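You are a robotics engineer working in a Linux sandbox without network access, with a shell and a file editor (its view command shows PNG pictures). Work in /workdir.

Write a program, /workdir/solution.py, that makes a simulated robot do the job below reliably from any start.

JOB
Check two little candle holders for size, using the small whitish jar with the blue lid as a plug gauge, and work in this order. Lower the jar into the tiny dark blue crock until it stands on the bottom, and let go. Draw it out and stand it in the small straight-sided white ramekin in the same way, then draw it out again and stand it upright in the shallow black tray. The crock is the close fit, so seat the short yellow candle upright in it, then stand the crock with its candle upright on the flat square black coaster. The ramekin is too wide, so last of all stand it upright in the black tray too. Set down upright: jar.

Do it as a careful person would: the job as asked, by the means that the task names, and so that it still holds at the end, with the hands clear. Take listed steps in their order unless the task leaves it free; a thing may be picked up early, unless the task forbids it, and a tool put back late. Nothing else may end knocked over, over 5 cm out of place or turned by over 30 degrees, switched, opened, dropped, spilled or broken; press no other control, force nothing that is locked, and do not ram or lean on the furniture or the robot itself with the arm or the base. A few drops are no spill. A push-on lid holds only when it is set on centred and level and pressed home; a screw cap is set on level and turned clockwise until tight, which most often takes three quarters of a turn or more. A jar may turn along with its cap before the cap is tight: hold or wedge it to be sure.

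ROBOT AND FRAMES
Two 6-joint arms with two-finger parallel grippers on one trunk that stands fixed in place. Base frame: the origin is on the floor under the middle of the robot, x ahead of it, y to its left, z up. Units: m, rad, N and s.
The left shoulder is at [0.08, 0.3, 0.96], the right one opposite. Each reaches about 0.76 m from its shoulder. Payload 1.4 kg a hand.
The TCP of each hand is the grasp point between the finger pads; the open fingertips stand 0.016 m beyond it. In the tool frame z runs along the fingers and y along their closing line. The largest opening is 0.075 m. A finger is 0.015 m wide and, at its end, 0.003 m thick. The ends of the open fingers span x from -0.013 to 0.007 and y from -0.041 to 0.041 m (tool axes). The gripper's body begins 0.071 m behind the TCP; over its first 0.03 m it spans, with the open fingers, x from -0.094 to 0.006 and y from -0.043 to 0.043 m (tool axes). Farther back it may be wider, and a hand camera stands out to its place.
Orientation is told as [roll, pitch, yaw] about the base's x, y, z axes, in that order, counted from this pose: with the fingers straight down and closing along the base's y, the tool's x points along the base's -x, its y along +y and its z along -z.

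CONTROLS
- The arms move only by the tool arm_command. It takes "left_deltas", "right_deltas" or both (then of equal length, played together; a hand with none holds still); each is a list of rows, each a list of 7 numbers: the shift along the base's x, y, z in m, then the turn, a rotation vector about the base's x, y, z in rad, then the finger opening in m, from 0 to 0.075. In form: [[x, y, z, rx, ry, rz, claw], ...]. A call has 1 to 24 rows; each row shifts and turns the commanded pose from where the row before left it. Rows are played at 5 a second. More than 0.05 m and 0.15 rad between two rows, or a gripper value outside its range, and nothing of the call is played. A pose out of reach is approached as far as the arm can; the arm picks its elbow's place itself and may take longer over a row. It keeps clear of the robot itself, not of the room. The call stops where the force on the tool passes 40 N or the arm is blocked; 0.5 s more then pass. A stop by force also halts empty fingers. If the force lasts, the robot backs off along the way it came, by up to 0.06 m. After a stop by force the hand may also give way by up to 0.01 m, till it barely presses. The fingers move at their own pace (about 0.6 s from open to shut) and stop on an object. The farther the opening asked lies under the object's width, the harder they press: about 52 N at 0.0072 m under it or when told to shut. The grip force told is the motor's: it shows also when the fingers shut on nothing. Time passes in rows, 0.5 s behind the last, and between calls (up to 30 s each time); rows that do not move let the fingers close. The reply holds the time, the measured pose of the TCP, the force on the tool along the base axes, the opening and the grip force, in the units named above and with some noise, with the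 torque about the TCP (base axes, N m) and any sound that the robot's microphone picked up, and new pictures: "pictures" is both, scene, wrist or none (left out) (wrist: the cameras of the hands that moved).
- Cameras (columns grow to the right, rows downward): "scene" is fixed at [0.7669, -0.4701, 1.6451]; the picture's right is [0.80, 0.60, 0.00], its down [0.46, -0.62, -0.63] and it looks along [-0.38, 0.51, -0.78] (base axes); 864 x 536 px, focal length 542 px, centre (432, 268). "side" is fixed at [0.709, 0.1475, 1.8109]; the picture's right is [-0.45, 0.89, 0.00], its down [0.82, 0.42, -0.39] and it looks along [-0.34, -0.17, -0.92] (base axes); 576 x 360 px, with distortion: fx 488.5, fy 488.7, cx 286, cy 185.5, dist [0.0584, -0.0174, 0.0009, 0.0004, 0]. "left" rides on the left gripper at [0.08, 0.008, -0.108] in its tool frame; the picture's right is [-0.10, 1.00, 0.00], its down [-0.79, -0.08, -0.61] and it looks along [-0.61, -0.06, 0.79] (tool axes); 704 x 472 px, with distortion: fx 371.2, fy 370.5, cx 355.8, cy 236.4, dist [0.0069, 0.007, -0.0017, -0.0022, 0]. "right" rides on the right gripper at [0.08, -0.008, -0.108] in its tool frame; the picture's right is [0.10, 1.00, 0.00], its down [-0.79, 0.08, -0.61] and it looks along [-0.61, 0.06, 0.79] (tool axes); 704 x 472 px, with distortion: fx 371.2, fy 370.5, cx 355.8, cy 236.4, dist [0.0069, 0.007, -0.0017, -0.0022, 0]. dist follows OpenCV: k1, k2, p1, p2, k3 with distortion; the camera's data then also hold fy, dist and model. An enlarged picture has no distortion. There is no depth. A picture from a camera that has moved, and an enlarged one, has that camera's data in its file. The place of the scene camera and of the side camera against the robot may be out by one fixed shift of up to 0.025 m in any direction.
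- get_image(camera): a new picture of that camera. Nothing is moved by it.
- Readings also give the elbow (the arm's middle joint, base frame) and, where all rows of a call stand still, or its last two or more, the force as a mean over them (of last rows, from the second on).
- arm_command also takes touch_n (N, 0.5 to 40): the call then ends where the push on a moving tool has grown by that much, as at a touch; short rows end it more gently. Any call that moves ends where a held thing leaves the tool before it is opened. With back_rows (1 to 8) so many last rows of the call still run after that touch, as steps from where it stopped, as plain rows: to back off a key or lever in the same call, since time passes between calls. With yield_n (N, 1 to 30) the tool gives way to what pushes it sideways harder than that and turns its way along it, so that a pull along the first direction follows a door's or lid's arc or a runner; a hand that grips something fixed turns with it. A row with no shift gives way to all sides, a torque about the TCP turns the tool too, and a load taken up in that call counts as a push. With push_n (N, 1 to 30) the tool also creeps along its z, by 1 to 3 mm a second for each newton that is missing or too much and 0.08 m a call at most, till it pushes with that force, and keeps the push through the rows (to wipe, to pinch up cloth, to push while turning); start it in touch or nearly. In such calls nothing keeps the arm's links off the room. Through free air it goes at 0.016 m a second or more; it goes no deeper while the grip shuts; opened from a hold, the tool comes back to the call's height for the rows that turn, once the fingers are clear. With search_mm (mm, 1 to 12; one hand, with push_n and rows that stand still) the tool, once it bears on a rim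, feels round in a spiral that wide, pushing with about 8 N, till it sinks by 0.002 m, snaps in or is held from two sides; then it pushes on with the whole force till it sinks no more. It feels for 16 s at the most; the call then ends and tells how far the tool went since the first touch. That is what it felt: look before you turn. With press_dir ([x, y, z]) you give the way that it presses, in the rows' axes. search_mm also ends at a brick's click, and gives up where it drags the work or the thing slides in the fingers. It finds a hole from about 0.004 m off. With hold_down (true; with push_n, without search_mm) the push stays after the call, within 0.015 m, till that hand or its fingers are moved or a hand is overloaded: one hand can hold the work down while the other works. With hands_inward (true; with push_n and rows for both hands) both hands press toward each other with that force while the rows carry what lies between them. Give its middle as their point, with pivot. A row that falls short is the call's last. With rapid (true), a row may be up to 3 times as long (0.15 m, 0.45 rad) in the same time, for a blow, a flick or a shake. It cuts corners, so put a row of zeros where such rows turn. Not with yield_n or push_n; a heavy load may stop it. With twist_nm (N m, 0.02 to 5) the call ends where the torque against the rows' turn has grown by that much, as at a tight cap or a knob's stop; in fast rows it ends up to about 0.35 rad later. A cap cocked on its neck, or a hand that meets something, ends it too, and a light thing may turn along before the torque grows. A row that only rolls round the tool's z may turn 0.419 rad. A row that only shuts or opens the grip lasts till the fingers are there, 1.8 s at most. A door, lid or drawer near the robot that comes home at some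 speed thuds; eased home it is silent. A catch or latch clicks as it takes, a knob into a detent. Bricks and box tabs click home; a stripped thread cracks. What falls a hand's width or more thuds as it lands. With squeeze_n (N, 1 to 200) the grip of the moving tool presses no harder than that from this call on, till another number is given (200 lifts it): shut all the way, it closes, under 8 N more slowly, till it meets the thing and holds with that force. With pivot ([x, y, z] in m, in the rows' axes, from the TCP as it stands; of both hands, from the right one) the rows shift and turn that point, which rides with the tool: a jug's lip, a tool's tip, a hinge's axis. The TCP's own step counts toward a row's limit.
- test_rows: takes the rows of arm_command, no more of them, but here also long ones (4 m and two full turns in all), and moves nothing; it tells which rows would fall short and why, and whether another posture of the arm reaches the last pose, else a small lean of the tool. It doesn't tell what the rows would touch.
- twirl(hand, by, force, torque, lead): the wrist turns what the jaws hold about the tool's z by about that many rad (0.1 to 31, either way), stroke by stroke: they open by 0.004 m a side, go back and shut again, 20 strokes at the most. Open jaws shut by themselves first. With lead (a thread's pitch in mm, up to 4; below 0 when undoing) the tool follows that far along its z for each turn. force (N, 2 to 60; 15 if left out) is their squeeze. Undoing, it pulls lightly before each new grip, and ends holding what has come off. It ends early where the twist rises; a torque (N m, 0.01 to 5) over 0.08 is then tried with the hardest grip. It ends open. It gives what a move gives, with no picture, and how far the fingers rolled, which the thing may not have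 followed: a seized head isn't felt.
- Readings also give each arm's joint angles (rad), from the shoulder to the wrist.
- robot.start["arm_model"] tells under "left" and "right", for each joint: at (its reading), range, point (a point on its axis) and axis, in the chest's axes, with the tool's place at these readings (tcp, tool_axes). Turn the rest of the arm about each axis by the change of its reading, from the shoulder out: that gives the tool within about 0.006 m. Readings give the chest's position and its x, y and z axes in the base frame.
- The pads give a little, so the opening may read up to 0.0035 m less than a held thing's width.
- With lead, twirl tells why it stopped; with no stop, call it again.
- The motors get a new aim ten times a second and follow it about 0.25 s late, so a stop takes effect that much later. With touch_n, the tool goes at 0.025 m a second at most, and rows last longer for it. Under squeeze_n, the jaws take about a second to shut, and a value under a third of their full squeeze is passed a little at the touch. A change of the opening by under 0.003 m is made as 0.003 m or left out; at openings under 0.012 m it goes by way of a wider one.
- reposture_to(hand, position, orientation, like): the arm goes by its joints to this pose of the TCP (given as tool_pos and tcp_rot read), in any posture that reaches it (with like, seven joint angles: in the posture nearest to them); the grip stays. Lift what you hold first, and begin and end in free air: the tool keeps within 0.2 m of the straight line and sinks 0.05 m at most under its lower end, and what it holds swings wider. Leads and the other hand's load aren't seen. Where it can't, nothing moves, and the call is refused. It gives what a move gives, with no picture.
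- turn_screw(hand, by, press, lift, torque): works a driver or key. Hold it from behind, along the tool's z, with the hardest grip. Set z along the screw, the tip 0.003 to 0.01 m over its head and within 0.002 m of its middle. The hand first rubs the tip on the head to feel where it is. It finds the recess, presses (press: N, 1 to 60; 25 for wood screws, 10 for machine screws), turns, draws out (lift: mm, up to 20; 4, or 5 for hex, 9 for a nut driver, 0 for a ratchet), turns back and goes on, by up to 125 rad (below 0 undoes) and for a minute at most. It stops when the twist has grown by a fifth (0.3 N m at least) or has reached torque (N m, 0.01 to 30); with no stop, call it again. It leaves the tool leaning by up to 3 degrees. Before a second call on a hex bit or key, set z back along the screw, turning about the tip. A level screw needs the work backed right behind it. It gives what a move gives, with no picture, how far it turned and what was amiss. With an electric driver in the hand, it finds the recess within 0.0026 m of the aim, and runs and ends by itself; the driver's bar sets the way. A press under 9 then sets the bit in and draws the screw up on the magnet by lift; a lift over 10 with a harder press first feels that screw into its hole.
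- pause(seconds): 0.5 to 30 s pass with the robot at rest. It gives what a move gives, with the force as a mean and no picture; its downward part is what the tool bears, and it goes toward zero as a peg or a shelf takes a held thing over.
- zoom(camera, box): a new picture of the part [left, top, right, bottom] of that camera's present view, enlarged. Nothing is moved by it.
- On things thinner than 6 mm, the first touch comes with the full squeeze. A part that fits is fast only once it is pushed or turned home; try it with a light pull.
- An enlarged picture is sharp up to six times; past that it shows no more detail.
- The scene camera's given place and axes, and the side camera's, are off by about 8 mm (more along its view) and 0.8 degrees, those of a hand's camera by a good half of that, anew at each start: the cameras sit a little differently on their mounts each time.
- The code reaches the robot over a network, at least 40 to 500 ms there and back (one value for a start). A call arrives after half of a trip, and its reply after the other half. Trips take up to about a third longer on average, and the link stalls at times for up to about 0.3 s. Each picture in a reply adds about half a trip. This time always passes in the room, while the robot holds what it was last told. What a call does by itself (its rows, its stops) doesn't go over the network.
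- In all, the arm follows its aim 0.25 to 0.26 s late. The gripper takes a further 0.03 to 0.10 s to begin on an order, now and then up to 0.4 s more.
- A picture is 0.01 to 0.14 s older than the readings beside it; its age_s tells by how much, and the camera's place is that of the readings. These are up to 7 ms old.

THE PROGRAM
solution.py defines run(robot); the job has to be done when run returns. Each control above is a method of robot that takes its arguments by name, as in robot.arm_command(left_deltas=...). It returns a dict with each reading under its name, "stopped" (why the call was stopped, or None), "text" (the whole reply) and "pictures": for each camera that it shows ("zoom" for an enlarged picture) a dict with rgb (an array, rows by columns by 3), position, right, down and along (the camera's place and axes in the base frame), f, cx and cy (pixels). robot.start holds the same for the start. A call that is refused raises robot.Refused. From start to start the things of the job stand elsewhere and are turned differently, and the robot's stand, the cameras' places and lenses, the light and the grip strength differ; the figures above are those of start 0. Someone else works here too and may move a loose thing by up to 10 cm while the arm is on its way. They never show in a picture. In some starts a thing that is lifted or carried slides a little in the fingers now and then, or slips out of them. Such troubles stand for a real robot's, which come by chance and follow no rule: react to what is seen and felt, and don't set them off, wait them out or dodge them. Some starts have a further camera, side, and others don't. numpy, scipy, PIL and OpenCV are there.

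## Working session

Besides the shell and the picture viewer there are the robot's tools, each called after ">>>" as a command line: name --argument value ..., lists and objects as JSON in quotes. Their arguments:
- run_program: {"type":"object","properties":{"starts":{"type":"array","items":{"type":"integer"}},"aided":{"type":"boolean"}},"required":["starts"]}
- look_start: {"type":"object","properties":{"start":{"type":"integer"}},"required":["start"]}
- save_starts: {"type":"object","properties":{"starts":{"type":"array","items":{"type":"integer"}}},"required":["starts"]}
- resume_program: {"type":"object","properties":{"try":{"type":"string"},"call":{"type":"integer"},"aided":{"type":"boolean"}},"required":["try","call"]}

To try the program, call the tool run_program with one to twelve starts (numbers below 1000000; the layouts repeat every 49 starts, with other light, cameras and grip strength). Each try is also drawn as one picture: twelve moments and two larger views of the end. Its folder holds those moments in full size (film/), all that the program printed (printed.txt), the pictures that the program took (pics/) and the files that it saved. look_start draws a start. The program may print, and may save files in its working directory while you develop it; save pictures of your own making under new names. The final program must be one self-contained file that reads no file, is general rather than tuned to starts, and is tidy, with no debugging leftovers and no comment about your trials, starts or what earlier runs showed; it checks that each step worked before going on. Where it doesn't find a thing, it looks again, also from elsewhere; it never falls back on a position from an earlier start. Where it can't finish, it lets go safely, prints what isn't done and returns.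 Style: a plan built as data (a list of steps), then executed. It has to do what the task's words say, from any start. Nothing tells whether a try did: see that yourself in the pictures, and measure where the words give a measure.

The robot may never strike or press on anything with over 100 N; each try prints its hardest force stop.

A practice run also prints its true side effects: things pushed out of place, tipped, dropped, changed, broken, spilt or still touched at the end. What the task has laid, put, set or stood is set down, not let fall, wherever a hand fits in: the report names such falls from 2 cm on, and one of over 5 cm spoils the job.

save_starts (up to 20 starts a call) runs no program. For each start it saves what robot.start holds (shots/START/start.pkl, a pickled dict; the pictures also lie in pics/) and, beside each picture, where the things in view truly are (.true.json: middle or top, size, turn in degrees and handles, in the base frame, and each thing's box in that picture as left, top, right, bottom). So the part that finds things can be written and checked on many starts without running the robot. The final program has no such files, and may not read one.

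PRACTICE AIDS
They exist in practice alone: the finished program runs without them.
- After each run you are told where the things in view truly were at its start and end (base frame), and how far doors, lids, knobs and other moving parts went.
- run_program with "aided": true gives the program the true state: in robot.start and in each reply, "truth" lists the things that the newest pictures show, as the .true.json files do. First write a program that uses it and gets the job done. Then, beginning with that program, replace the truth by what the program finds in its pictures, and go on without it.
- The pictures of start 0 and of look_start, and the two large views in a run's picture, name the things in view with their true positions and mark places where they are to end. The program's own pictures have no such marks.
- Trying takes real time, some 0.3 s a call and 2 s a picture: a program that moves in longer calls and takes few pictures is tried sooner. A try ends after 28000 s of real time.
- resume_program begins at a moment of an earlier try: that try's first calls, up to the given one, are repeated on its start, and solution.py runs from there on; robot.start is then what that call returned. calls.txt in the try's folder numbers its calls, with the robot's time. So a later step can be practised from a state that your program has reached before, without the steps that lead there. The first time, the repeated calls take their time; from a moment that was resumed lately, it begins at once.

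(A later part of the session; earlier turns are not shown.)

```bash
cd /workdir; cat src/3_arm.py src/4_bench.py
```

```text
# ---------------------------------------------------------------- the arms

DOWN = np.diag([-1., 1., -1.])
OPEN, EMPTY = 0.075, 0.02
SQUEEZE, TOUCH = 35, 20
GIVE = 0.028
UPPER_ARM, FOREARM, ELBOW_CRANK, WRIST_LINK, SHOULDER_OUT = 0.264, 0.2524, 0.24, 0.0739, 0.02
WRIST = mm([-44, 0, -166.4])
FINGER = mm([(6, 31, -63), (6, 24.7, -53.4), (5.5, 7.5, -11.2), (5.5, 2.75, 15.9), (-0.3, 0.5, 18.6),
             (-10.9, -0.2, 10.9), (-50.3, 2.1, -34.2), (-85, 2, -72)])
PALM = mm([(6, -70, -62), (6, 70, -62), (6, 70, -110), (6, -70, -110)])
# How far the readings may be out: at each joint, by the map's own shift and turn, and by what varies with posture.
FLAWS = np.r_[0.015, 0.02, 0.025, 0.04, 0.04, 0.04, [0.012] * 3, 0.008, 0.008, 0.015, [0.003] * 3, [0.01] * 3]
Posture = namedtuple('Posture', 'angles axes points spare')


def both_fingers(points, opening):
    return [(points + [0, opening / 2, 0]) * [1, side, 1] for side in (-1, 1)]


class OpenFingers:
    """The edges of the open fingers, as an item that can be fitted to the hand's own picture."""

    def __init__(self):
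        lines = [(finger[k], finger[k + 1] - finger[k], np.linspace(0.12, end, count))
                 for finger in both_fingers(FINGER, OPEN)
                 for k, end, count in ((1, 0.88, 48), (2, 0.88, 24), (4, 0.88, 15), (5, 0.7, 48))]
        self.points = np.concatenate([start + way * t[:, None] for start, way, t in lines])
        self.ways = np.concatenate([np.tile(unit(way), (len(t), 1)) for _, way, t in lines])

    def edges(self, eye, count):
        return self.points, self.ways

    def spots(self, eye, count):
        return np.zeros((0, 3)), np.zeros(0, int)


class Hand:
    """One arm. `read` is the tool's pose as the motors tell it, and `pose` where it truly is on the map."""

    def __init__(self, robot, side):
        self.robot, self.side = robot, side
        model = robot.start['arm_model'][side]
        self.limits = np.delete(model['range'], 2, 0)
        self.base = robot.start['chest position'] + np.r_[model['point'][0][:2], model['point'][1][2]]
        self.order, self.load = OPEN, {}
        self.read = self.opening = self.parked = self.last_view = None
        self.forget_bearings()
        self.take_readings(robot.start)
        self.mount = self.told_mount = inverse(self.read) @ View(robot.start['pictures'][side]).pose

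    @property
    def held(self):
        return next(iter(self.load), None)

    @property
    def laden(self):
        return bool(self.load) and self.opening > EMPTY

    def forget_bearings(self):
        self.flaws, self.doubt, self.looks = np.zeros(len(FLAWS)), np.diag(FLAWS ** 2), 0

    def take_readings(self, reply):
        axes = Rotation.from_euler('xyz', reply[self.side + '_tcp_rot']).as_matrix() @ DOWN
        before, self.read = self.read, frame(reply[self.side + '_tool_pos'], axes)
        self.opening = reply[self.side + '_opening']
        if before is not None:
            travel = np.linalg.norm(twist_between(before, self.read) * [1, 1, 1, 0.25, 0.25, 0.25])
            kept = np.where(np.arange(len(FLAWS)) < 12, np.exp(-travel / 20), np.exp(-travel / 0.4))
            self.flaws *= kept
            self.doubt = self.doubt * np.outer(kept, kept) + np.diag(FLAWS ** 2 * (1 - kept ** 2))

    def posture(self, tools):
        """The joints that give each pose of the tool, and roughly how far it could go on before a limit."""
        x, z = tools[..., :3, 0], tools[..., :3, 2]
        wrist = tools[..., :3, 3] + tools[..., :3, :3] @ WRIST
        out = unit((wrist - self.base) * [1, 1, 0])
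        across = np.cross(UP, out)
        hinge = unit(np.cross(across, z))
        link = np.cross(hinge, across)
        shoulder, knuckle = self.base + SHOULDER_OUT * out, wrist - WRIST_LINK * link
        span = np.linalg.norm(knuckle - shoulder, axis=-1, keepdims=True)
        lift = np.arccos(np.clip((UPPER_ARM ** 2 + span ** 2 - FOREARM ** 2) / (2 * UPPER_ARM * span), -1, 1))
        upper = (np.cos(lift) * (knuckle - shoulder) + np.sin(lift) * np.cross(knuckle - shoulder, across)) / span
        elbow = shoulder + UPPER_ARM * upper
        angles = np.stack([np.arctan2(out[..., 1], out[..., 0]), angle_between(UP, upper, across),
                           angle_between(upper, knuckle - elbow, across) + ELBOW_CRANK,
                           angle_between(knuckle - elbow, link, across) - ELBOW_CRANK,
                           angle_between(link, z, hinge) + np.pi / 2, angle_between(hinge, x, z)], -1)
        play = np.minimum(angles - self.limits[:, 0], self.limits[:, 1] - angles)[..., [0, 1, 3, 4, 5]].min(-1)
        play = np.minimum(play, self.limits[2, 1] - angles[..., 2])
        return Posture(angles, np.stack(np.broadcast_arrays(UP, across, across, across, hinge, z), -2),
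                       np.stack(np.broadcast_arrays(self.base, shoulder, elbow, knuckle, wrist, wrist), -2),
                       np.minimum(UPPER_ARM + FOREARM - span[..., 0], 0.1 * (play - 0.06)))

    def by_joints(self, start, end, shares):
        """The poses of the tool while all joints turn evenly from one pose to another."""
        first, last = self.posture(np.array([start, end])).angles
        angles = first + np.outer(shares, last - first) + [0, 0, -ELBOW_CRANK, ELBOW_CRANK, -np.pi / 2, 0]
        links = [[SHOULDER_OUT, 0, 0], UPPER_ARM * UP, FOREARM * UP, WRIST_LINK * UP, np.zeros(3), -WRIST]
        tools = frame(self.base)
        for angle, axis, link in zip(angles.T, np.eye(3)[[2, 1, 1, 1, 0, 2]], links):
            tools = tools @ frame(axes=turn(np.outer(angle, axis))) @ frame(link)
        return tools

    def limbs(self, tool):
        """Points along the middle of the arm, from the shoulder to the fingers."""
        joints = np.r_[self.posture(tool).points[1:5], apply(tool, mm([(-20, 0, -80), (-5, 0, -20)]))]
        return np.linspace(joints[:-1], joints[1:], 10).reshape(-1, 3)

    def leverage(self, tools):
        """The twist of the tool that each of the flaws gives."""
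        joints, tip = self.posture(tools), tools[..., None, :3, 3]
        by_joint = np.concatenate([np.cross(joints.axes, tip - joints.points), joints.axes], -1)
        local = np.broadcast_to(np.eye(6), by_joint.shape)
        by_map = local.copy()
        by_map[..., 3:, :3] = np.cross(np.eye(3), tip - [0.5, 0, TABLE])
        return np.swapaxes(np.concatenate([by_joint, by_map, local], -2), -1, -2)

    @property
    def pose(self):
        return twisted(self.read, self.leverage(self.read) @ self.flaws)

    def as_read(self, tools, rounds=3):
        """What the motors will read when the tool truly has these poses."""
        read = tools
        for _ in range(rounds):
            read = twisted(tools, -self.leverage(read) @ self.flaws)
        return read

    def spread(self):
        """A matrix that turns six unit deviations into the twist by which the tool may be off `pose`."""
        leverage = self.leverage(self.read)
        return np.linalg.cholesky(leverage @ self.doubt @ leverage.T + np.diag([3e-4] * 3 + [1e-3] * 3) ** 2)

    def learn(self, deviations, doubt):
        """Takes in a measurement of the tool's true pose, given in the units of `spread`."""
        gain = self.doubt @ self.leverage(self.read).T @ np.linalg.inv(self.spread()).T
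        seen = twisted(self.pose, self.spread() @ deviations)
        self.flaws += gain @ deviations
        self.flaws[12:] += twist_between(self.pose, seen)
        self.doubt -= gain @ (np.eye(6) - doubt) @ gain.T
        self.looks += 1

    def command(self, rows, **options):
        """Plays rows of six numbers; tells whether they ran to their end."""
        for first in range(0, len(rows), 24):
            deltas = [[*map(float, row), self.order] for row in rows[first:first + 24]]
            reply = self.robot.arm_command(**{self.side + '_deltas': deltas}, **options)
            self.take_readings(reply)
            if self.load and not self.laden:
                raise Setback(f'the {self.held} has slipped out of the fingers')
            if reply['stopped'] or 'out of reach' in reply['text']:
                return False
        return True

    def follow(self, tools, stride=0.025, **options):
        """Moves through poses on the map."""
        self.parked, rows, last = None, [], self.read
        for tool in self.as_read(np.array(tools)):
            step = twist_between(last, tool)
            count = int(max(np.linalg.norm(step[:3]) / stride, np.linalg.norm(step[3:]) / 0.13)) + 1
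            rows, last = rows + [step / count] * count, tool
        return self.command(rows, **options)

    def gap_to(self, tool):
        twist = twist_between(self.pose, tool)
        return np.linalg.norm(twist[:3] * [1, 1, 0.6]) + 0.05 * np.linalg.norm(twist[3:])

    def go(self, tool, within=0.0015, stride=0.012, **options):
        """Moves straight to a pose on the map, and makes up for what the soft joints fall short by."""
        twist, stops, lag = twist_between(self.pose, tool), 0, np.zeros(3)
        if self.gap_to(tool) > 0.004:
            share = max(1 - 0.008 / max(np.linalg.norm(twist[:3]), 1e-6), 0.5)
            stops += not self.follow([twisted(self.pose, twist * share)], stride, **options)
        for _ in range(4 if within > 0.001 else 7):
            if self.gap_to(tool) > within and stops < 2 and np.linalg.norm(lag) < GIVE:
                stops += not self.follow([tool], stride, **options)
                lag += (tool - self.pose)[:3, 3]
        if self.gap_to(tool) > (0.01 if np.linalg.norm(lag) < GIVE else within):
            self.command([[*-lag / 4, 0, 0, 0]] * 4)
            raise Setback(f'the {self.side} hand was held up')

    def rear(self):
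        """Raises the arm from the shoulder, which the limits of the other joints cannot hinder."""
        joints = self.posture(self.read)
        shoulder = frame(joints.points[1])
        self.follow(shoulder @ frame(axes=turn(np.outer([-0.08, -0.16], joints.axes[1]))) @ inverse(shoulder) @ self.pose)

    def lower_onto(self, level):
        """Sinks until the load bears on a floor at about this height, and then eases off."""
        idle = 0
        for _ in range(10):
            before = self.read[2, 3]
            self.command([[0, 0, -0.003, 0, 0, 0]] * 2, touch_n=TOUCH)
            idle = idle + 1 if before - self.read[2, 3] < 0.0015 else 0
            down = (self.pose @ self.load[self.held])[2, 3] < level + 0.0035
            if idle > (0 if down else 3):
                break
        self.command([[0, 0, 0.004, 0, 0, 0]] * max(idle, 1))
        if not down:
            raise Setback(f'the {self.held} does not go down')

    def grip(self, opening):
        self.order = opening
        self.command(np.zeros((6 if opening == 0 else 4, 6)), squeeze_n=SQUEEZE)

    def view(self):
        """A new picture from the hand's camera, with the hand itself masked."""
        view = View(self.robot.get_image(camera=self.side)['pictures'][self.side])
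        self.read = view.pose @ inverse(self.told_mount)
        if not self.looks and not self.load and self.opening > OPEN - 0.002:
            self.find_mount(view)
        for part in both_fingers(np.r_[FINGER, mm([(6, 31, -85)])], self.opening) + [PALM]:
            cv2.fillPoly(view.blocked, [np.round(view.pixels(apply(inverse(self.mount), part))).astype(np.int32)], 1)
        view.blocked = cv2.dilate(view.blocked, np.ones((7, 7), np.uint8))
        self.last_view = view
        return view

    def find_mount(self, view):
        """Finds how the camera truly sits on the hand, from where the fingers show in its picture."""
        fingers, sigma = OpenFingers(), np.array([0.003, 0.003, 0.005, 0.005, 0.005, 0.005])

        def scene(x):
            return [(fingers, inverse(self.told_mount @ twisted(np.eye(4), x)))]

        shifts = np.mgrid[-10:10.1:1, -10:10.1:1, -16:16.1:2].reshape(3, -1).T / 1000
        points, layers, weights = pattern(view, scene(np.zeros(6)), [0])
        score = view.lookup(view.pixels(points[::3] - shifts[:, None]), layers[::3], 3) @ weights[::3]
        tries = [fit(view, scene, [0], sigma, (6, 4, 3, 2, 2), np.r_[shift, 0, 0, 0])[0]
                 for shift in shifts[np.argsort(-score)[:60:4]]]
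        self.mount = inverse(scene(max(tries, key=lambda x: match(view, scene(x), 0).quality))[0][1])


# ---------------------------------------------------------------- the map of the things

AREA = (0.05, 0.89, -0.6, 0.72)
HOLDERS = ['crock', 'ramekin', 'coaster', 'tray']
SNUG = HOLDERS[:2]
SURE = {'ramekin': 0.7, 'crock': 0.58, 'candle': 0.74, 'jar': 0.66, 'tray': 0.58, 'coaster': 0.76}
CLOSE = 0.6
LEANS = np.radians([90, 65, 40, 115])
YAWS = {'tray': np.arange(20) * np.pi / 20, 'coaster': np.arange(6) * np.pi / 12}
WICK = mm(np.mgrid[-3:3.1:0.4, -3:3.1:0.4, 50:53.1:1.5].reshape(3, -1).T)


def alike(place, other):
    return np.linalg.norm((place - other)[:3, 3]) < 0.02 and place[:3, 2] @ other[:3, 2] > 0.9


class Bench:
    """Where the things are that are not in a hand.

    A thing in `refuted` has gone astray and may have toppled; its entry lists where it was sought in vain.
    """

    def __init__(self, robot, hands):
        self.robot, self.hands, self.places, self.refuted, self.leniency = robot, hands, {}, {}, 0
        self.first_view = View(robot.start['pictures']['scene'])
        self.camera = self.first_view.pose

    def holder(self, name, place):
        """What the thing is in or on if it is at this place; None for the table."""
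        for other in HOLDERS[HOLDERS.index(name) + 1 if name in HOLDERS else 0:]:
            if other in self.places:
                shape, there = SHAPES[other], self.places[other]
                middle = apply(inverse(there) @ place, SHAPES[name].middle)
                if shape.inset(middle) > 0 and (upright(there) or 0 < middle[2] < shape.height):
                    return other

    def level(self, holder):
        return self.places[holder][2, 3] + SHAPES[holder].floor if holder else TABLE

    def rested(self, name, place):
        """The place brought down onto what is under it, and straightened if it is nearly upright."""
        if upright(place):
            place = frame(place[:3, 3]) @ spin(np.arctan2(place[1, 0], place[0, 0]))
        return shifted(place, UP * (self.level(self.holder(name, place)) - SHAPES[name].lowest(place)))

    def depth(self, name, place):
        """How far the thing has to rise from this place to be clear of what it stands in."""
        holder = self.holder(name, place)
        return SHAPES[holder].height - SHAPES[holder].floor if holder else 0

    def group(self, name):
        """The thing and what stands in it and goes along with it, each with its pose in the thing's frame."""
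        riders = [other for other, place in self.places.items() if self.holder(other, place) == name and name in SNUG]
        return {name: np.eye(4), **{other: inverse(self.places[name]) @ self.places[other] for other in riders}}

    def carrier(self, name):
        """The thing itself, or the holder that it stands snugly in."""
        holder = self.holder(name, self.places[name]) if name else None
        return holder if holder in SNUG else name

    def possible(self, name, place, others):
        """Whether the thing can be at this place, given where the others are."""
        shape, holder = SHAPES[name], self.holder(name, place)
        if holder in SNUG:
            fits = shape.radius < SHAPES[holder].rim - 0.005 and abs(place[:3, 2] @ self.places[holder][:3, 2]) > 0.9
        else:
            fits = not holder or name not in YAWS
        kernel = apply(place, 0.4 * shape.middle + 0.6 * shape.grid.reshape(-1, 3))
        return fits and (name in HOLDERS or all(SHAPES[other].distance(apply(inverse(there), kernel)).min() > 0
                                                for other, there in others.items() if other != holder))

    def unsteady(self, name):
        return name in self.refuted and name not in YAWS

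    def missed(self, name):
        """Notes that the thing is not where the map has it, and returns the setback."""
        if name in self.places:
            self.refuted.setdefault(name, []).append(self.places[name])
        return Setback(f'the {name} is not where it should be')

    def put(self, group, place):
        self.places.update({name: place @ seat for name, seat in group.items()})

    def scene_view(self, about=None):
        """A new picture from the scene camera, with the arms and their loads masked; enlarged if about a point."""
        back, whole = inverse(self.camera), self.first_view
        if about is None:
            view = View(self.robot.get_image(camera='scene')['pictures']['scene'])
        else:
            middle = apply(back, about)
            half = whole.size / 2 / np.clip(middle[2] / whole.focal[0] / 0.0005, 2, 6)
            centre = np.clip(whole.pixels(middle), half, whole.size - half)
            box = np.r_[centre - half, centre + half].astype(int).tolist()
            view = View(self.robot.zoom(camera='scene', box=box)['pictures']['zoom'], enlarged=True)
        for hand in self.hands:
            loads = [apply(hand.pose @ seat, SHAPES[name].middle) for name, seat in hand.load.items()]
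            for point in apply(back, [*hand.limbs(hand.pose), *loads]):
                centre = tuple(np.round(view.pixels(point)).astype(int).tolist())
                cv2.circle(view.blocked, centre, int(0.045 * view.focal[0] / max(point[2], 0.1)), 1, -1)
        return view

    def examine(self, view, camera, group, place):
        """How well a group of things shows near a place, and where it fits the picture best."""
        name, back = next(iter(group)), inverse(camera)
        shape, others = SHAPES[name], {n: p for n, p in self.places.items() if n not in group}

        def scene(x):
            return ([(SHAPES[n], back @ twisted(place, x, shape.middle) @ seat) for n, seat in group.items()]
                    + [(SHAPES[n], back @ p) for n, p in others.items()])

        reaches = (12, 9, 6, 4, 3, 2, 2) if view.enlarged or shape.core.any() else (5, 4, 3, 2, 2)
        tipping = 0.2 if self.unsteady(name) and self.holder(name, place) not in SNUG else 1e-4
        x, _ = fit(view, scene, range(len(group)), [0.02, 0.02, 0.015, tipping, tipping, 0.2], reaches)
        quality, shown, _ = match(view, scene(x), 0)
        found = twisted(place, x, shape.middle)
        ray = apply(found, shape.middle) - camera[:3, 3]
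        found = shifted(found, ray * (shape.lowest(place) - shape.lowest(found)) / ray[2])
        return quality * min(1, shown + 0.45) * self.possible(name, found, others), found

    def sightings(self, view, camera, name, box):
        """The likeliest places for the thing in a box of the table, each with its quality; the best comes first."""
        group, shape, on_table = self.group(name), SHAPES[name], frame(UP * TABLE)
        items = [(SHAPES[n], seat) for n, seat in group.items()]
        guesses = sweep(view, camera, items, on_table @ spin(YAWS.get(name, np.zeros(1))), box, 5)
        guesses += [self.places[holder] for holder in SNUG if holder in self.places and name not in HOLDERS]
        if self.unsteady(name):
            box = self.around(self.places[name], 0.24) if box is AREA else box
            tilts = LEANS if view.enlarged else LEANS[:1]
            poses = on_table @ np.concatenate([shape.toppled(16, tilt) for tilt in tilts])
            guesses += [self.places[name], *sweep(view, camera, items, poses, box, 10)]
        found = [self.examine(view, camera, group, self.rested(name, guess)) for guess in guesses]
        found = [(quality - 0.1 * sum(alike(place, other) for other in self.refuted.get(name, ())), place)
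                 for quality, place in found]
        return sorted(found, key=lambda entry: -entry[0])

    def hunt(self, name, leads):
        """The best sighting of a thing that may have toppled, in enlarged parts of the scene camera's view."""
        best, searched = (0, None), []
        for lead in leads:
            middle = apply(lead, SHAPES[name].middle)
            if best[0] < 0.8 and len(searched) < 4 and all(np.abs(middle - other).max() > 0.08 for other in searched):
                view = self.scene_view(about=middle)
                quality, place = self.sightings(view, self.camera, name, self.around(lead, 0.12))[0]
                if quality > best[0]:
                    best = quality, self.wick_up(view, place) if name == 'candle' else place
                searched.append(middle)
        return best

    def find(self, view, camera, name, box, least):
        """Searches a box of the table for the thing, and puts it on the map if it shows well enough."""
        found = self.sightings(view, camera, name, box)
        quality, place = found[0] if found else (0, None)
        if self.unsteady(name):
            leads = [place for quality, place in found if quality > 0.3]
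            closer = self.hunt(name, leads[:1] + [self.places[name]] + leads[1:] if camera is self.camera else leads[:1])
            if closer[0] > CLOSE - self.leniency or camera is self.camera:
                (quality, place), least = closer, CLOSE - self.leniency
        if quality >= least:
            self.put(self.group(name), self.rested(name, place))
        return quality >= least

    def wick_up(self, view, place):
        """The candle's place, turned end for end if the picture shows that its wick is at the other end."""
        ends = [place, place @ twisted(np.eye(4), [0, 0, 0, np.pi, 0, 0], SHAPES['candle'].middle)]
        for near, far in ends, ends[::-1]:
            if unit(apply(inverse(near), self.camera[:3, 3]))[2] > 0.33:
                colours = view.colours(view.pixels(apply(inverse(self.camera) @ near, WICK))) * view.contrast
                return near if np.linalg.norm(colours - np.median(colours, 0), axis=1).max() > 12 else far
        return place

    @staticmethod
    def around(place, reach):
        return np.repeat(place[:2, 3], 2) + [-reach, reach - 0.001] * 2

    def watch(self, view, camera, names, anywhere=False):
        """Brings the places of the things up to date; returns those that the picture does not show.

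        A thing is sought near its place on the map, unless it has none, or is astray and `anywhere` is set.
        """
        unseen = []
        for name in names:
            box, least = AREA, SURE[name] - self.leniency
            if name in self.places and not (anywhere and name in self.refuted):
                group, place = self.group(name), self.places[name]
                quality, found = self.examine(view, camera, group, place)
                if quality >= SURE[name]:
                    if np.linalg.norm(twist_between(place, found) * [1, 1, 0, 0, 0, SHAPES[name].core[0]]) > 0.009:
                        self.put(group, self.rested(name, found))
                    continue
                box, least = self.around(place, 0.12), max(SURE[name], quality + 0.15)
            if not self.find(view, camera, name, box, least):
                unseen.append(name)
        return unseen

    def level_camera(self, view):
        """Corrects the scene camera's height and slant from the sizes and shapes of the things on the table."""
        names = list(self.places)

        def places(x):
            return [twisted(self.places[n], [a, b, 0, 0, 0, c]) for n, (a, b, c) in zip(names, x[6:].reshape(-1, 3))]

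        def scene(x):
            back = inverse(twisted(self.camera, x[:6]))
            return [(SHAPES[n], back @ place) for n, place in zip(names, places(x))]

        x, _ = fit(view, scene, range(len(names)), [0.011] * 3 + [0.008] * 3 + [0.2] * 3 * len(names), (5, 4, 3, 2, 2))
        self.camera, self.places = twisted(self.camera, x[:6]), dict(zip(names, places(x)))

    def look(self, hand, name, loose=False, close=False):
        """Takes a picture with the hand, and corrects the hand's pose, its load and the map by it.

        The named thing has to show in it, unless it is too `close` for that. If `loose`, it is not taken
        to stand level on anything.
        """
        view, pose, spread = hand.view(), hand.pose, hand.spread()
        back = inverse(pose @ hand.mount)
        near = [n for n, place in self.places.items() if n == name or self.within_view(view, n, back @ place)]
        root = self.carrier(name)
        seats, names, held = hand.load, list(hand.load) + near, len(hand.load)
        sigma = np.concatenate([np.ones(6), [0.004, 0.001, 0.004, 0.015, 0.06, 0.015, 0.2]]
                               + [[0.004, 0.004, 0.006, 0.08, 0.08, 0.2] if (loose and n == name) or self.unsteady(n) else
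                                  [0.003, 0.003, 0.0003, 0.001, 0.001, 0.02 if n in YAWS else 0.2] for n in near])

        def load(x):
            slip = twisted(np.eye(4), x[6:12])
            return {n: slip @ seat @ spin(x[12]) for n, seat in seats.items()}

        def places(x):
            return {n: twisted(self.places[n], t, SHAPES[n].middle) for n, t in zip(near, x[13:].reshape(-1, 6))}

        def scene(x):
            back = inverse(twisted(pose, spread @ x[:6]) @ hand.mount)
            return ([(SHAPES[n], inverse(hand.mount) @ seat) for n, seat in load(x).items()]
                    + [(SHAPES[n], back @ place) for n, place in places(x).items()])

        x, target = np.zeros(len(sigma)), [names.index(n) for n in self.group(root) if n in names]
        if held:
            seats = load(seek(view, scene, range(held), sigma, x))
        if near and not hand.looks:
            x = seek(view, scene, sorted(range(len(names)), key=lambda k: -share_shown(view, scene(x), k)), sigma, x)
        elif target and close and share_shown(view, scene(x), target[0]) < 0.25:
            name = None
        elif target:
            x = seek(view, scene, target, sigma, x)
        x, _ = fit(view, scene, range(len(names)), sigma, (8, 5, 3), x)
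        agreeing = [k for k in range(len(names)) if k < held or k in target or match(view, scene(x), k).quality > 0.4]
        x, doubt = fit(view, scene, agreeing, sigma, (3, 2, 2), x) if agreeing else (x, np.eye(len(x)))
        if not hand.looks and len(agreeing) < 2:
            raise Setback(f'the {hand.side} hand cannot take its bearings')
        for n in filter(None, (hand.held, name)):
            if match(view, scene(x), names.index(n)).edges < 0.57 - self.leniency:
                raise self.missed(n)
        hand.learn(x[:6], doubt[:6, :6])
        hand.load = load(x)
        self.places.update(places(x))

    @staticmethod
    def within_view(view, name, pose):
        middle = apply(pose, SHAPES[name].middle)
        margin = view.focal[0] * SHAPES[name].radius / max(middle[2], 0.05)
        return middle[2] > 0.03 and (np.abs(view.pixels(middle) - view.size / 2) < view.size / 2 + margin).all()
```

```bash
cd /workdir; cat src/5_planner.py
```

```text
# ---------------------------------------------------------------- choosing grips and ways

PINCH = 0.007
FINGERTIP = 0.011
GRIP_HEIGHTS = {'jar': [0.05, 0.063], 'candle': [0.047], 'crock': [0.044, 0.052], 'ramekin': [0.024, 0.03]}
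TILTS = np.radians(np.arange(20, 70, 5))
STRETCHED_TILTS = np.radians(np.arange(55, 75, 2.5))
ALL_TILTS = np.radians(np.arange(-140, 150, 10))
HEADINGS = np.radians(np.arange(-180, 180, 10))
FINGER_POINTS = mm([(6, 0, 16), (6, 3, 16), (-8, 3, 16), (6, 5, 3), (-14, 5, 3), (6, 8, -12), (-28, 8, -12),
                    (6, 15, -30), (6, 0, -30), (-45, 12, -30), (6, 25, -52), (6, 0, -52)])
BODY_POINTS = mm([(6, y, z) for y in (-60, -40, -20, 0, 20, 40, 60) for z in (-65, -98)]
                 + [(-94, y, -70) for y in (-43, 0, 43)] + [(x, 0, -135) for x in (5, 25, 45, 65)]
                 + [(-10, 0, -170), (-10, 0, -210), (-44, 40, -170), (-44, -40, -170)])
CAMERA_POINTS = mm([(x, y, z) for x in (-13, 13) for y in (-13, 13) for z in (2, -26)] + [(0, -13, -12)])
UNWORKABLE = 50
DETOUR = 5
Grip = namedtuple('Grip', 'hand seat awkwardness')
Move = namedtuple('Move', 'effort grip name holder spot attitude', defaults=[np.eye(4)])


def seat_for(tilt, height, pinch=PINCH):
    """The pose, in the tool's frame, of a thing that is pinched at this height by fingers tilted from its axis."""
    return inverse(frame(UP * height, turn([0, -tilt, 0]) @ DOWN) @ frame(-UP * pinch))


def stance(place, heading, seat):
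    """The tool's pose at which a thing in this seat is at this place, with the hand turned round it to the heading."""
    grip = inverse(seat)
    footing = frame(place[:3, 3]) @ spin(bearing(place)) @ frame(axes=turn([0, lean(place), 0]))
    return footing @ spin(heading - bearing(place) - np.arctan2(-grip[0, 1], grip[1, 1])) @ grip


def headings(place):
    return HEADINGS if upright(place) else HEADINGS + bearing(place)


def stood_off(tools, back, up):
    """The poses raised, and drawn back against the way that the fingers point."""
    ahead = tools[..., :3, 2] * [1, 1, 0]
    return shifted(tools, up * UP - back * ahead / np.maximum(np.linalg.norm(ahead, axis=-1, keepdims=True), 0.34))


def strain(room, plenty):
    """The cost of having so little room; it is prohibitive where there is none."""
    return 6 * ramp(room, plenty, 0) ** 2 + (room < 0.002) * (UNWORKABLE - 1000 * room)


def cheapest(moves):
    return min(moves, key=lambda move: move.effort, default=Move(np.inf, None, None, None, None))


def workable(grips, *costs):
    """The grips for which one of the costs is bearable, with those costs."""
    useful = np.flatnonzero(np.min(costs, 0) < UNWORKABLE)
    return [grips[k] for k in useful], *(cost[useful] for cost in costs)


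class Planner:
    def __init__(self, bench, hands):
        self.bench, self.hands = bench, hands
        self.table_spots, self.whim, self.random = None, 0, np.random.default_rng(0)

    def clearance(self, tools, points, apart_from, floor=TABLE):
        """How near the points, given in the tool's frame, come to the table, the arms' feet or the things."""
        points = apply(tools, points).astype(np.float32)
        gaps = points[..., 2] - floor
        for hand in self.hands:
            gaps = np.minimum(gaps, np.linalg.norm((points - hand.base)[..., :2], axis=-1) - 0.06)
        for name, place in self.bench.places.items():
            if name not in apart_from:
                gaps = np.minimum(gaps, SHAPES[name].distance(apply(inverse(place), points)))
        return gaps.min(-1)

    @staticmethod
    def body(hand):
        return np.r_[BODY_POINTS, apply(hand.mount, CAMERA_POINTS)]

    def efforts(self, hand, name, place, seat, depth, moved=()):
        """For each heading, the cost of taking the thing from this place, or of setting it down there."""
        group, holder = list(self.bench.group(name)) + list(moved), self.bench.holder(name, place)
        tools = stance(place, headings(place), seat)
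        tools = np.array([tools, shifted(tools, UP * (depth + 0.014)), stood_off(tools, 0.06, depth + 0.03)])
        joints = hand.posture(hand.as_read(tools, 1))
        cost = strain(joints.spare.min(0), 0.03)
        cost += (joints.angles[0, :, 4] - np.pi / 2) ** 2 + 0.3 * joints.angles[0, :, 5] ** 2
        near = cost < max(2 * UNWORKABLE, cost.min() + 1)
        fingers = self.clearance(tools[:, near], np.concatenate(both_fingers(FINGER_POINTS, OPEN)),
                                 group + [holder] * (holder in SNUG))
        body = self.clearance(tools[:, near], self.body(hand), group)
        cost[near] += strain(fingers.min(0), 0.012) + strain(body.min(0), 0.025)
        cost[~near] += 2 * UNWORKABLE
        return cost

    def heading(self, hand, name, place, seat, former=None):
        """The best heading for taking or leaving the thing there; it keeps close to the former one, if any."""
        cost = self.efforts(hand, name, place, seat, self.bench.depth(name, place))
        if former is None:
            cost += self.whim * self.random.uniform(size=len(cost))
        else:
            cost += 400 * (1 - np.cos(headings(place) - former))
        if cost.min() >= UNWORKABLE:
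            raise Setback(f'the {hand.side} hand has no room to work with the {name} there')
        return headings(place)[cost.argmin()]

    def grips(self, name, holders=()):
        """The ways to hold the thing above the rims of the holders, its present one first.

        After setbacks, `whim` varies which is preferred.
        """
        rim = max([SHAPES[holder].height - SHAPES[holder].floor for holder in holders if holder in SNUG], default=0)
        heights = [height for height in GRIP_HEIGHTS[name] if height - FINGERTIP > rim] or GRIP_HEIGHTS[name][-1:]
        seats = [(seat_for(tilt, height), ((tilt - 0.5) / 0.45) ** 2 + 1.5 * ramp(tilt, 1, 1.15) + 1.5 * rank)
                 for tilt in TILTS for rank, height in enumerate(heights)]
        if name in SNUG:
            seats += [(seat_for(tilt, heights[-1] + 0.003, PINCH + 0.004), 8) for tilt in STRETCHED_TILTS]
        if name in self.bench.places and not upright(self.bench.places[name]):
            seats = [(seat_for(tilt, 0.65 * SHAPES[name].height), 1) for tilt in ALL_TILTS]
        present = [Grip(hand, hand.load[name], 0) for hand in self.hands if hand.held == name]
        return present + [Grip(hand, seat, awkwardness + self.whim * self.random.uniform())
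                          for hand in self.hands for seat, awkwardness in seats]

    def costs(self, name, place, grips, depth=None, moved=()):
        depth = self.bench.depth(name, place) if depth is None else depth
        return np.array([self.efforts(hand, name, place, seat, depth, moved).min() + awkwardness / 2
                         for hand, seat, awkwardness in grips])

    def goal(self, holder, spot):
        """The place at a spot on the floor of a holder, or of the table."""
        position = apply(self.bench.places[holder], spot) if holder else spot
        return frame([*position[:2], self.bench.level(holder)])

    def room_at(self, name, holder, spot):
        """How far the thing would stand from all the others."""
        centre = self.goal(holder, spot)[:3, 3] + UP * 0.004
        apart = [holder, *self.bench.group(name), *(YAWS if holder in SNUG else ())]
        gaps = [SHAPES[other].off_axis(apply(inverse(there), centre)) - SHAPES[other].rim
                for other, there in self.bench.places.items() if other not in apart]
        return min(gaps, default=1) - SHAPES[name].radius

    def find_table_spots(self, view):
        """Notes the spots, among the things and just short of them, where the picture shows only the table or them.

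        Short of the things the table may end, so there the picture has to be as light as it is between them.
        """
        places, back = self.bench.places, inverse(self.bench.camera)
        items = [(SHAPES[name], back @ place) for name, place in places.items()]
        grid = np.mgrid[AREA[0]:AREA[1]:0.025, AREA[2]:AREA[3]:0.025, TABLE:1].reshape(3, -1).T
        patch = np.mgrid[-0.045:0.046:0.01, -0.045:0.046:0.01, 0:1].reshape(3, -1).T

        def insets(short):
            hull = cv2.convexHull(np.float32([place[:2, 3] - [x, 0] for place in places.values() for x in (0, short)]))
            return np.array([cv2.pointPolygonTest(hull, tuple(spot[:2]), True) for spot in grid])

        def colours(points):
            points = apply(back, points)
            return view.colours(view.pixels(points[uncovered(points, items, None)]))

        usual, near = np.median(colours(grid[insets(0) > -0.02])[:, 0]), insets(0.1) > 0
        self.table_spots = []
        for spot, inset in zip(grid[near], insets(0)[near]):
            lab = colours(patch + spot)
            likeness, light = view.likeness(lab), lab[:, 0] / usual
            bare = (ramp(likeness[BLUE], 0.3, 0) * ramp(light, 0.45, 0.6) if inset > 0.01
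                    else likeness[WOOD] * ramp(light, 0.68, 0.82))
            if len(lab) > 10 and bare.mean() > 0.88:
                self.table_spots.append(spot)

    def spots(self, name, holder):
        """The spots where the thing may be stood on the holder, or on the table among the other things."""
        if holder == 'tray':
            spots = [np.array([x, y, 0]) for x in (-0.065, -0.045, 0, 0.045, 0.065) for y in (-0.012, 0, 0.012)]
            spots = [spot for spot in spots if SHAPES[holder].inset(spot) > SHAPES[name].radius + 0.012]
        else:
            spots = [np.zeros(3)] if holder else self.table_spots
        return [spot for spot in spots if self.room_at(name, holder, spot) > (0.004 if holder else 0.025)]

    def giving(self, name, holder, spot, grips):
        """For each grip, the cost of setting the thing down at a spot."""
        cost = self.costs(name, self.goal(holder, spot), grips) + strain(self.room_at(name, holder, spot), 0.025)
        if not holder and name in self.bench.places:
            cost += 3 * np.linalg.norm(self.bench.places[name][:3, 3] - spot)
        return cost

    def crowding(self, step, spot):
        """The cost of setting down the thing that comes later, with this step's thing standing at the spot."""
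        if not step.leave_room_for:
            return 0
        later, before = step.leave_room_for, dict(self.bench.places)
        self.bench.places[step.thing] = self.goal(step.onto, spot)
        grips = [Grip(hand, seat_for(0.75, GRIP_HEIGHTS[later][0]), 0) for hand in self.hands]
        cost = min([self.giving(later, step.onto, other, grips).min() for other in self.spots(later, step.onto)], default=10)
        self.bench.places = before
        return min(cost, 10)

    def next_move(self, step):
        """The best move toward the end of a step; if none is workable, one that takes a neighbour out of the way."""
        move = cheapest(self.moves(step, self.spots(step.thing, step.onto)))
        if move.effort > UNWORKABLE and step.thing in self.bench.places:
            move = next((move for move in self.clearings(step) if move.effort < UNWORKABLE), move)
        if move.effort > UNWORKABLE:
            raise Setback(f'no hand can move the {step.thing}')
        return move

    def moves(self, step, spots):
        """The move straight to one of the spots and, if that is hard, those that first bring a thing within reach."""
        name, holder, places = step.thing, step.onto, self.bench.places
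        if not spots:
            return
        held = name not in places
        grips = self.grips(name, [holder] if held else [holder, self.bench.holder(name, places[name])])
        take = np.r_[0, np.full(len(grips) - 1, np.inf)] if held else self.costs(name, places[name], grips)
        give = np.array([self.giving(name, holder, spot, grips) + self.crowding(step, spot) for spot in spots])
        at, grip = np.unravel_index((take + give).argmin(), give.shape)
        effort = take[grip] + give[at, grip]
        yield Move(effort, grips[grip], name, holder, spots[at])
        if holder and effort > DETOUR + 3:
            yield from self.handovers(name, grips, take, give.min(0))
        if holder in SNUG and effort > DETOUR + 3 and not held:
            yield from self.fetchings(name, holder, grips, take)
        if not holder and effort > 3 * DETOUR and self.bench.unsteady(name):
            yield from self.turnings(name, grips, take, give.min(0))

    def handovers(self, name, grips, take, give):
        """Moves that stand the thing on the table, from where it can go on in another grip or hand."""
        grips, take, give = workable(grips, take, give)
        for spot in self.spots(name, None) if grips else ():
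            there = self.giving(name, None, spot, grips)
            effort = DETOUR + (take + there).min() + (there + give).min()
            yield Move(effort, grips[(take + there).argmin()], name, None, spot)

    def fetchings(self, name, holder, grips, take):
        """Moves that stand the holder where the thing is easier to put in."""
        shape, holds = SHAPES[holder], self.grips(holder)
        holds, fetch = workable(holds, self.costs(holder, self.bench.places[holder], holds))
        grips, take = workable(grips, take)
        for spot in self.spots(holder, None) if grips and holds else ():
            bring = fetch + self.giving(holder, None, spot, holds)
            floor = shifted(self.goal(None, spot), UP * shape.floor)
            after = take + self.costs(name, floor, grips, shape.height - shape.floor, [holder])
            yield Move(DETOUR + bring.min() + after.min(), holds[bring.argmin()], holder, None, spot)

    def turnings(self, name, grips, take, give):
        """Moves that lay a toppled thing down elsewhere, turned so that it can then be stood up."""
        grips, take, give = workable(grips, take, give)
        spots = self.spots(name, None)
        for spot in spots[::len(spots) // 16 + 1] if grips else ():
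            for attitude in SHAPES[name].toppled(12):
                there = self.costs(name, self.goal(None, spot) @ attitude, grips)
                effort = 2 * DETOUR + (take + there).min() + (there + give).min()
                yield Move(effort, grips[(take + there).argmin()], name, None, spot, attitude)

    def clearings(self, step):
        """Moves that take a thing near those of the step farther away; the nearest one comes first."""
        bench, involved = self.bench, [self.bench.carrier(name) for name in step[:2] if name]
        centres = np.array([apply(bench.places[name], SHAPES[name].middle) for name in involved])

        def distance(point):
            return np.linalg.norm((centres - point)[:, :2], axis=1).min()

        loose = {name: distance(place[:3, 3]) for name, place in bench.places.items()
                 if name in GRIP_HEIGHTS and name not in involved and not bench.holder(name, place)}
        for name in sorted(loose, key=loose.get):
            if loose[name] < 0.13:
                spots = [spot for spot in self.spots(name, None) if distance(spot) > 0.14]
                yield cheapest(self.moves(Step(name, None), spots))

    def hull(self, hand):
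        """Points on the hand and its load, in the tool's frame."""
        rings = [apply(seat, SHAPES[name].grid[1:-1:2, ::3].reshape(-1, 3)) for name, seat in hand.load.items()]
        return np.concatenate([self.body(hand), *both_fingers(FINGER_POINTS, hand.opening), *rings])

    def exposure(self, hand, tools):
        """The cost of having the load high up, or away from where the table is known to be, in case it falls."""
        if not hand.load:
            return 0
        feet = (tools @ hand.load[hand.held])[..., :3, 3]
        known = np.array([*self.table_spots, *(place[:3, 3] for place in self.bench.places.values())])
        astray = np.linalg.norm(feet[..., None, :2] - known[:, :2], axis=-1).min(-1)
        return 8 * (feet[..., 2] - TABLE) + 4 * ramp(astray, 0.025, 0.06)

    def outlook(self, hand, tool, holder):
        """The shift from a pose just above a holder to one where the hand's camera sees it past the load."""
        aside = tool[:3, 1]
        shifts = np.array([back * unit(np.cross(UP, aside)) + side * aside + up * UP for up in (0.012, 0.03)
                           for back in (0.03, 0.06, 0.09, 0.12) for side in (0, -0.03, 0.03, -0.06, 0.06)])
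        tools = shifted(tool, np.multiply.outer([1, 0.75, 0.5], shifts))
        cost = (strain(self.clearance(tools, self.hull(hand), [holder]).min(0), 0.02)
                + strain(hand.posture(hand.as_read(tools, 1)).spare.min(0), 0.02)
                + self.exposure(hand, tools[0]) + 10 * np.linalg.norm(shifts, axis=1))
        for k, back in enumerate(inverse(tools[0] @ hand.mount) if holder else ()):
            items = ([(SHAPES[name], back @ self.bench.places[name]) for name in [holder, *self.bench.places.keys() - {holder}]]
                     + [(SHAPES[name], inverse(hand.mount) @ seat) for name, seat in hand.load.items()])
            cost[k] += 8 * ramp(share_shown(hand.last_view, items, 0), 0.7, 0.1) ** 2
        return shifts[cost.argmin()]

    def route(self, hand, end):
        """Poses from where the hand is to the end that keep it and its load clear of everything."""
        start, t = hand.pose, np.linspace(0, 1, 21)[1:]
        straight = twisted(start, np.outer(t, twist_between(start, end)))
        straight = min((twisted(straight, np.outer(t, [0, 0, 0, 0, 0, extra])) for extra in (0, 2 * np.pi, -2 * np.pi)),
                       key=lambda tools: np.abs(hand.posture(tools).angles[:, 5]).max())
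        if hand.posture(hand.as_read(straight, 1)).spare.min() < 0:
            straight = hand.by_joints(start, end, t)
        bumps = np.array([np.interp(t, [0, 0.2, 0.5, 0.8, 1], np.eye(5)[k]) for k in (1, 2, 3)]).T
        points, margin = self.hull(hand), 0.03 if hand.looks else 0.06

        def ways(offsets):
            twists = np.zeros((len(offsets), len(t), 6))
            twists[..., [0, 1, 2, 5]] = bumps @ offsets
            return twisted(straight, twists)

        def cost(tools):
            steps = np.diff(tools[..., :3, 3], axis=1, prepend=np.tile(start[:3, 3], (len(tools), 1, 1)))
            lengths = np.linalg.norm(steps, axis=-1)
            risk = (strain(self.clearance(tools, points, (), TABLE + 0.012 * (not hand.load)), margin)
                    + strain(hand.posture(hand.as_read(tools, 1)).spare, 0.02) + self.exposure(hand, tools))
            return (risk * (0.01 + lengths)).sum(1) + 0.3 * lengths.sum(1) + 2 * (lengths ** 2).sum(1)

        best, spread = np.zeros((3, 4)), np.array([0.04, 0.04, 0.04, 0.15])
        pull = np.r_[unit((hand.base - start[:3, 3] / 2 - end[:3, 3] / 2) * [1, 1, 0]), 0]
        tries = np.array([np.tile(pull * back + [0, 0, up, 0], (3, 1))
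                          for back in np.arange(-0.04, 0.2, 0.04) for up in np.arange(-0.02, 0.15, 0.02)])
        for shrink in np.geomspace(1, 0.1, 9):
            best = tries[cost(ways(tries)).argmin()]
            tries = np.r_[best[None], best + self.random.normal(size=(50, 3, 4)) * spread * shrink]
        tools = ways(best[None])[0]
        if self.clearance(tools[1:-1], points, ()).min() < 0:
            raise Setback(f'the {hand.side} hand finds no clear way')
        return tools
```

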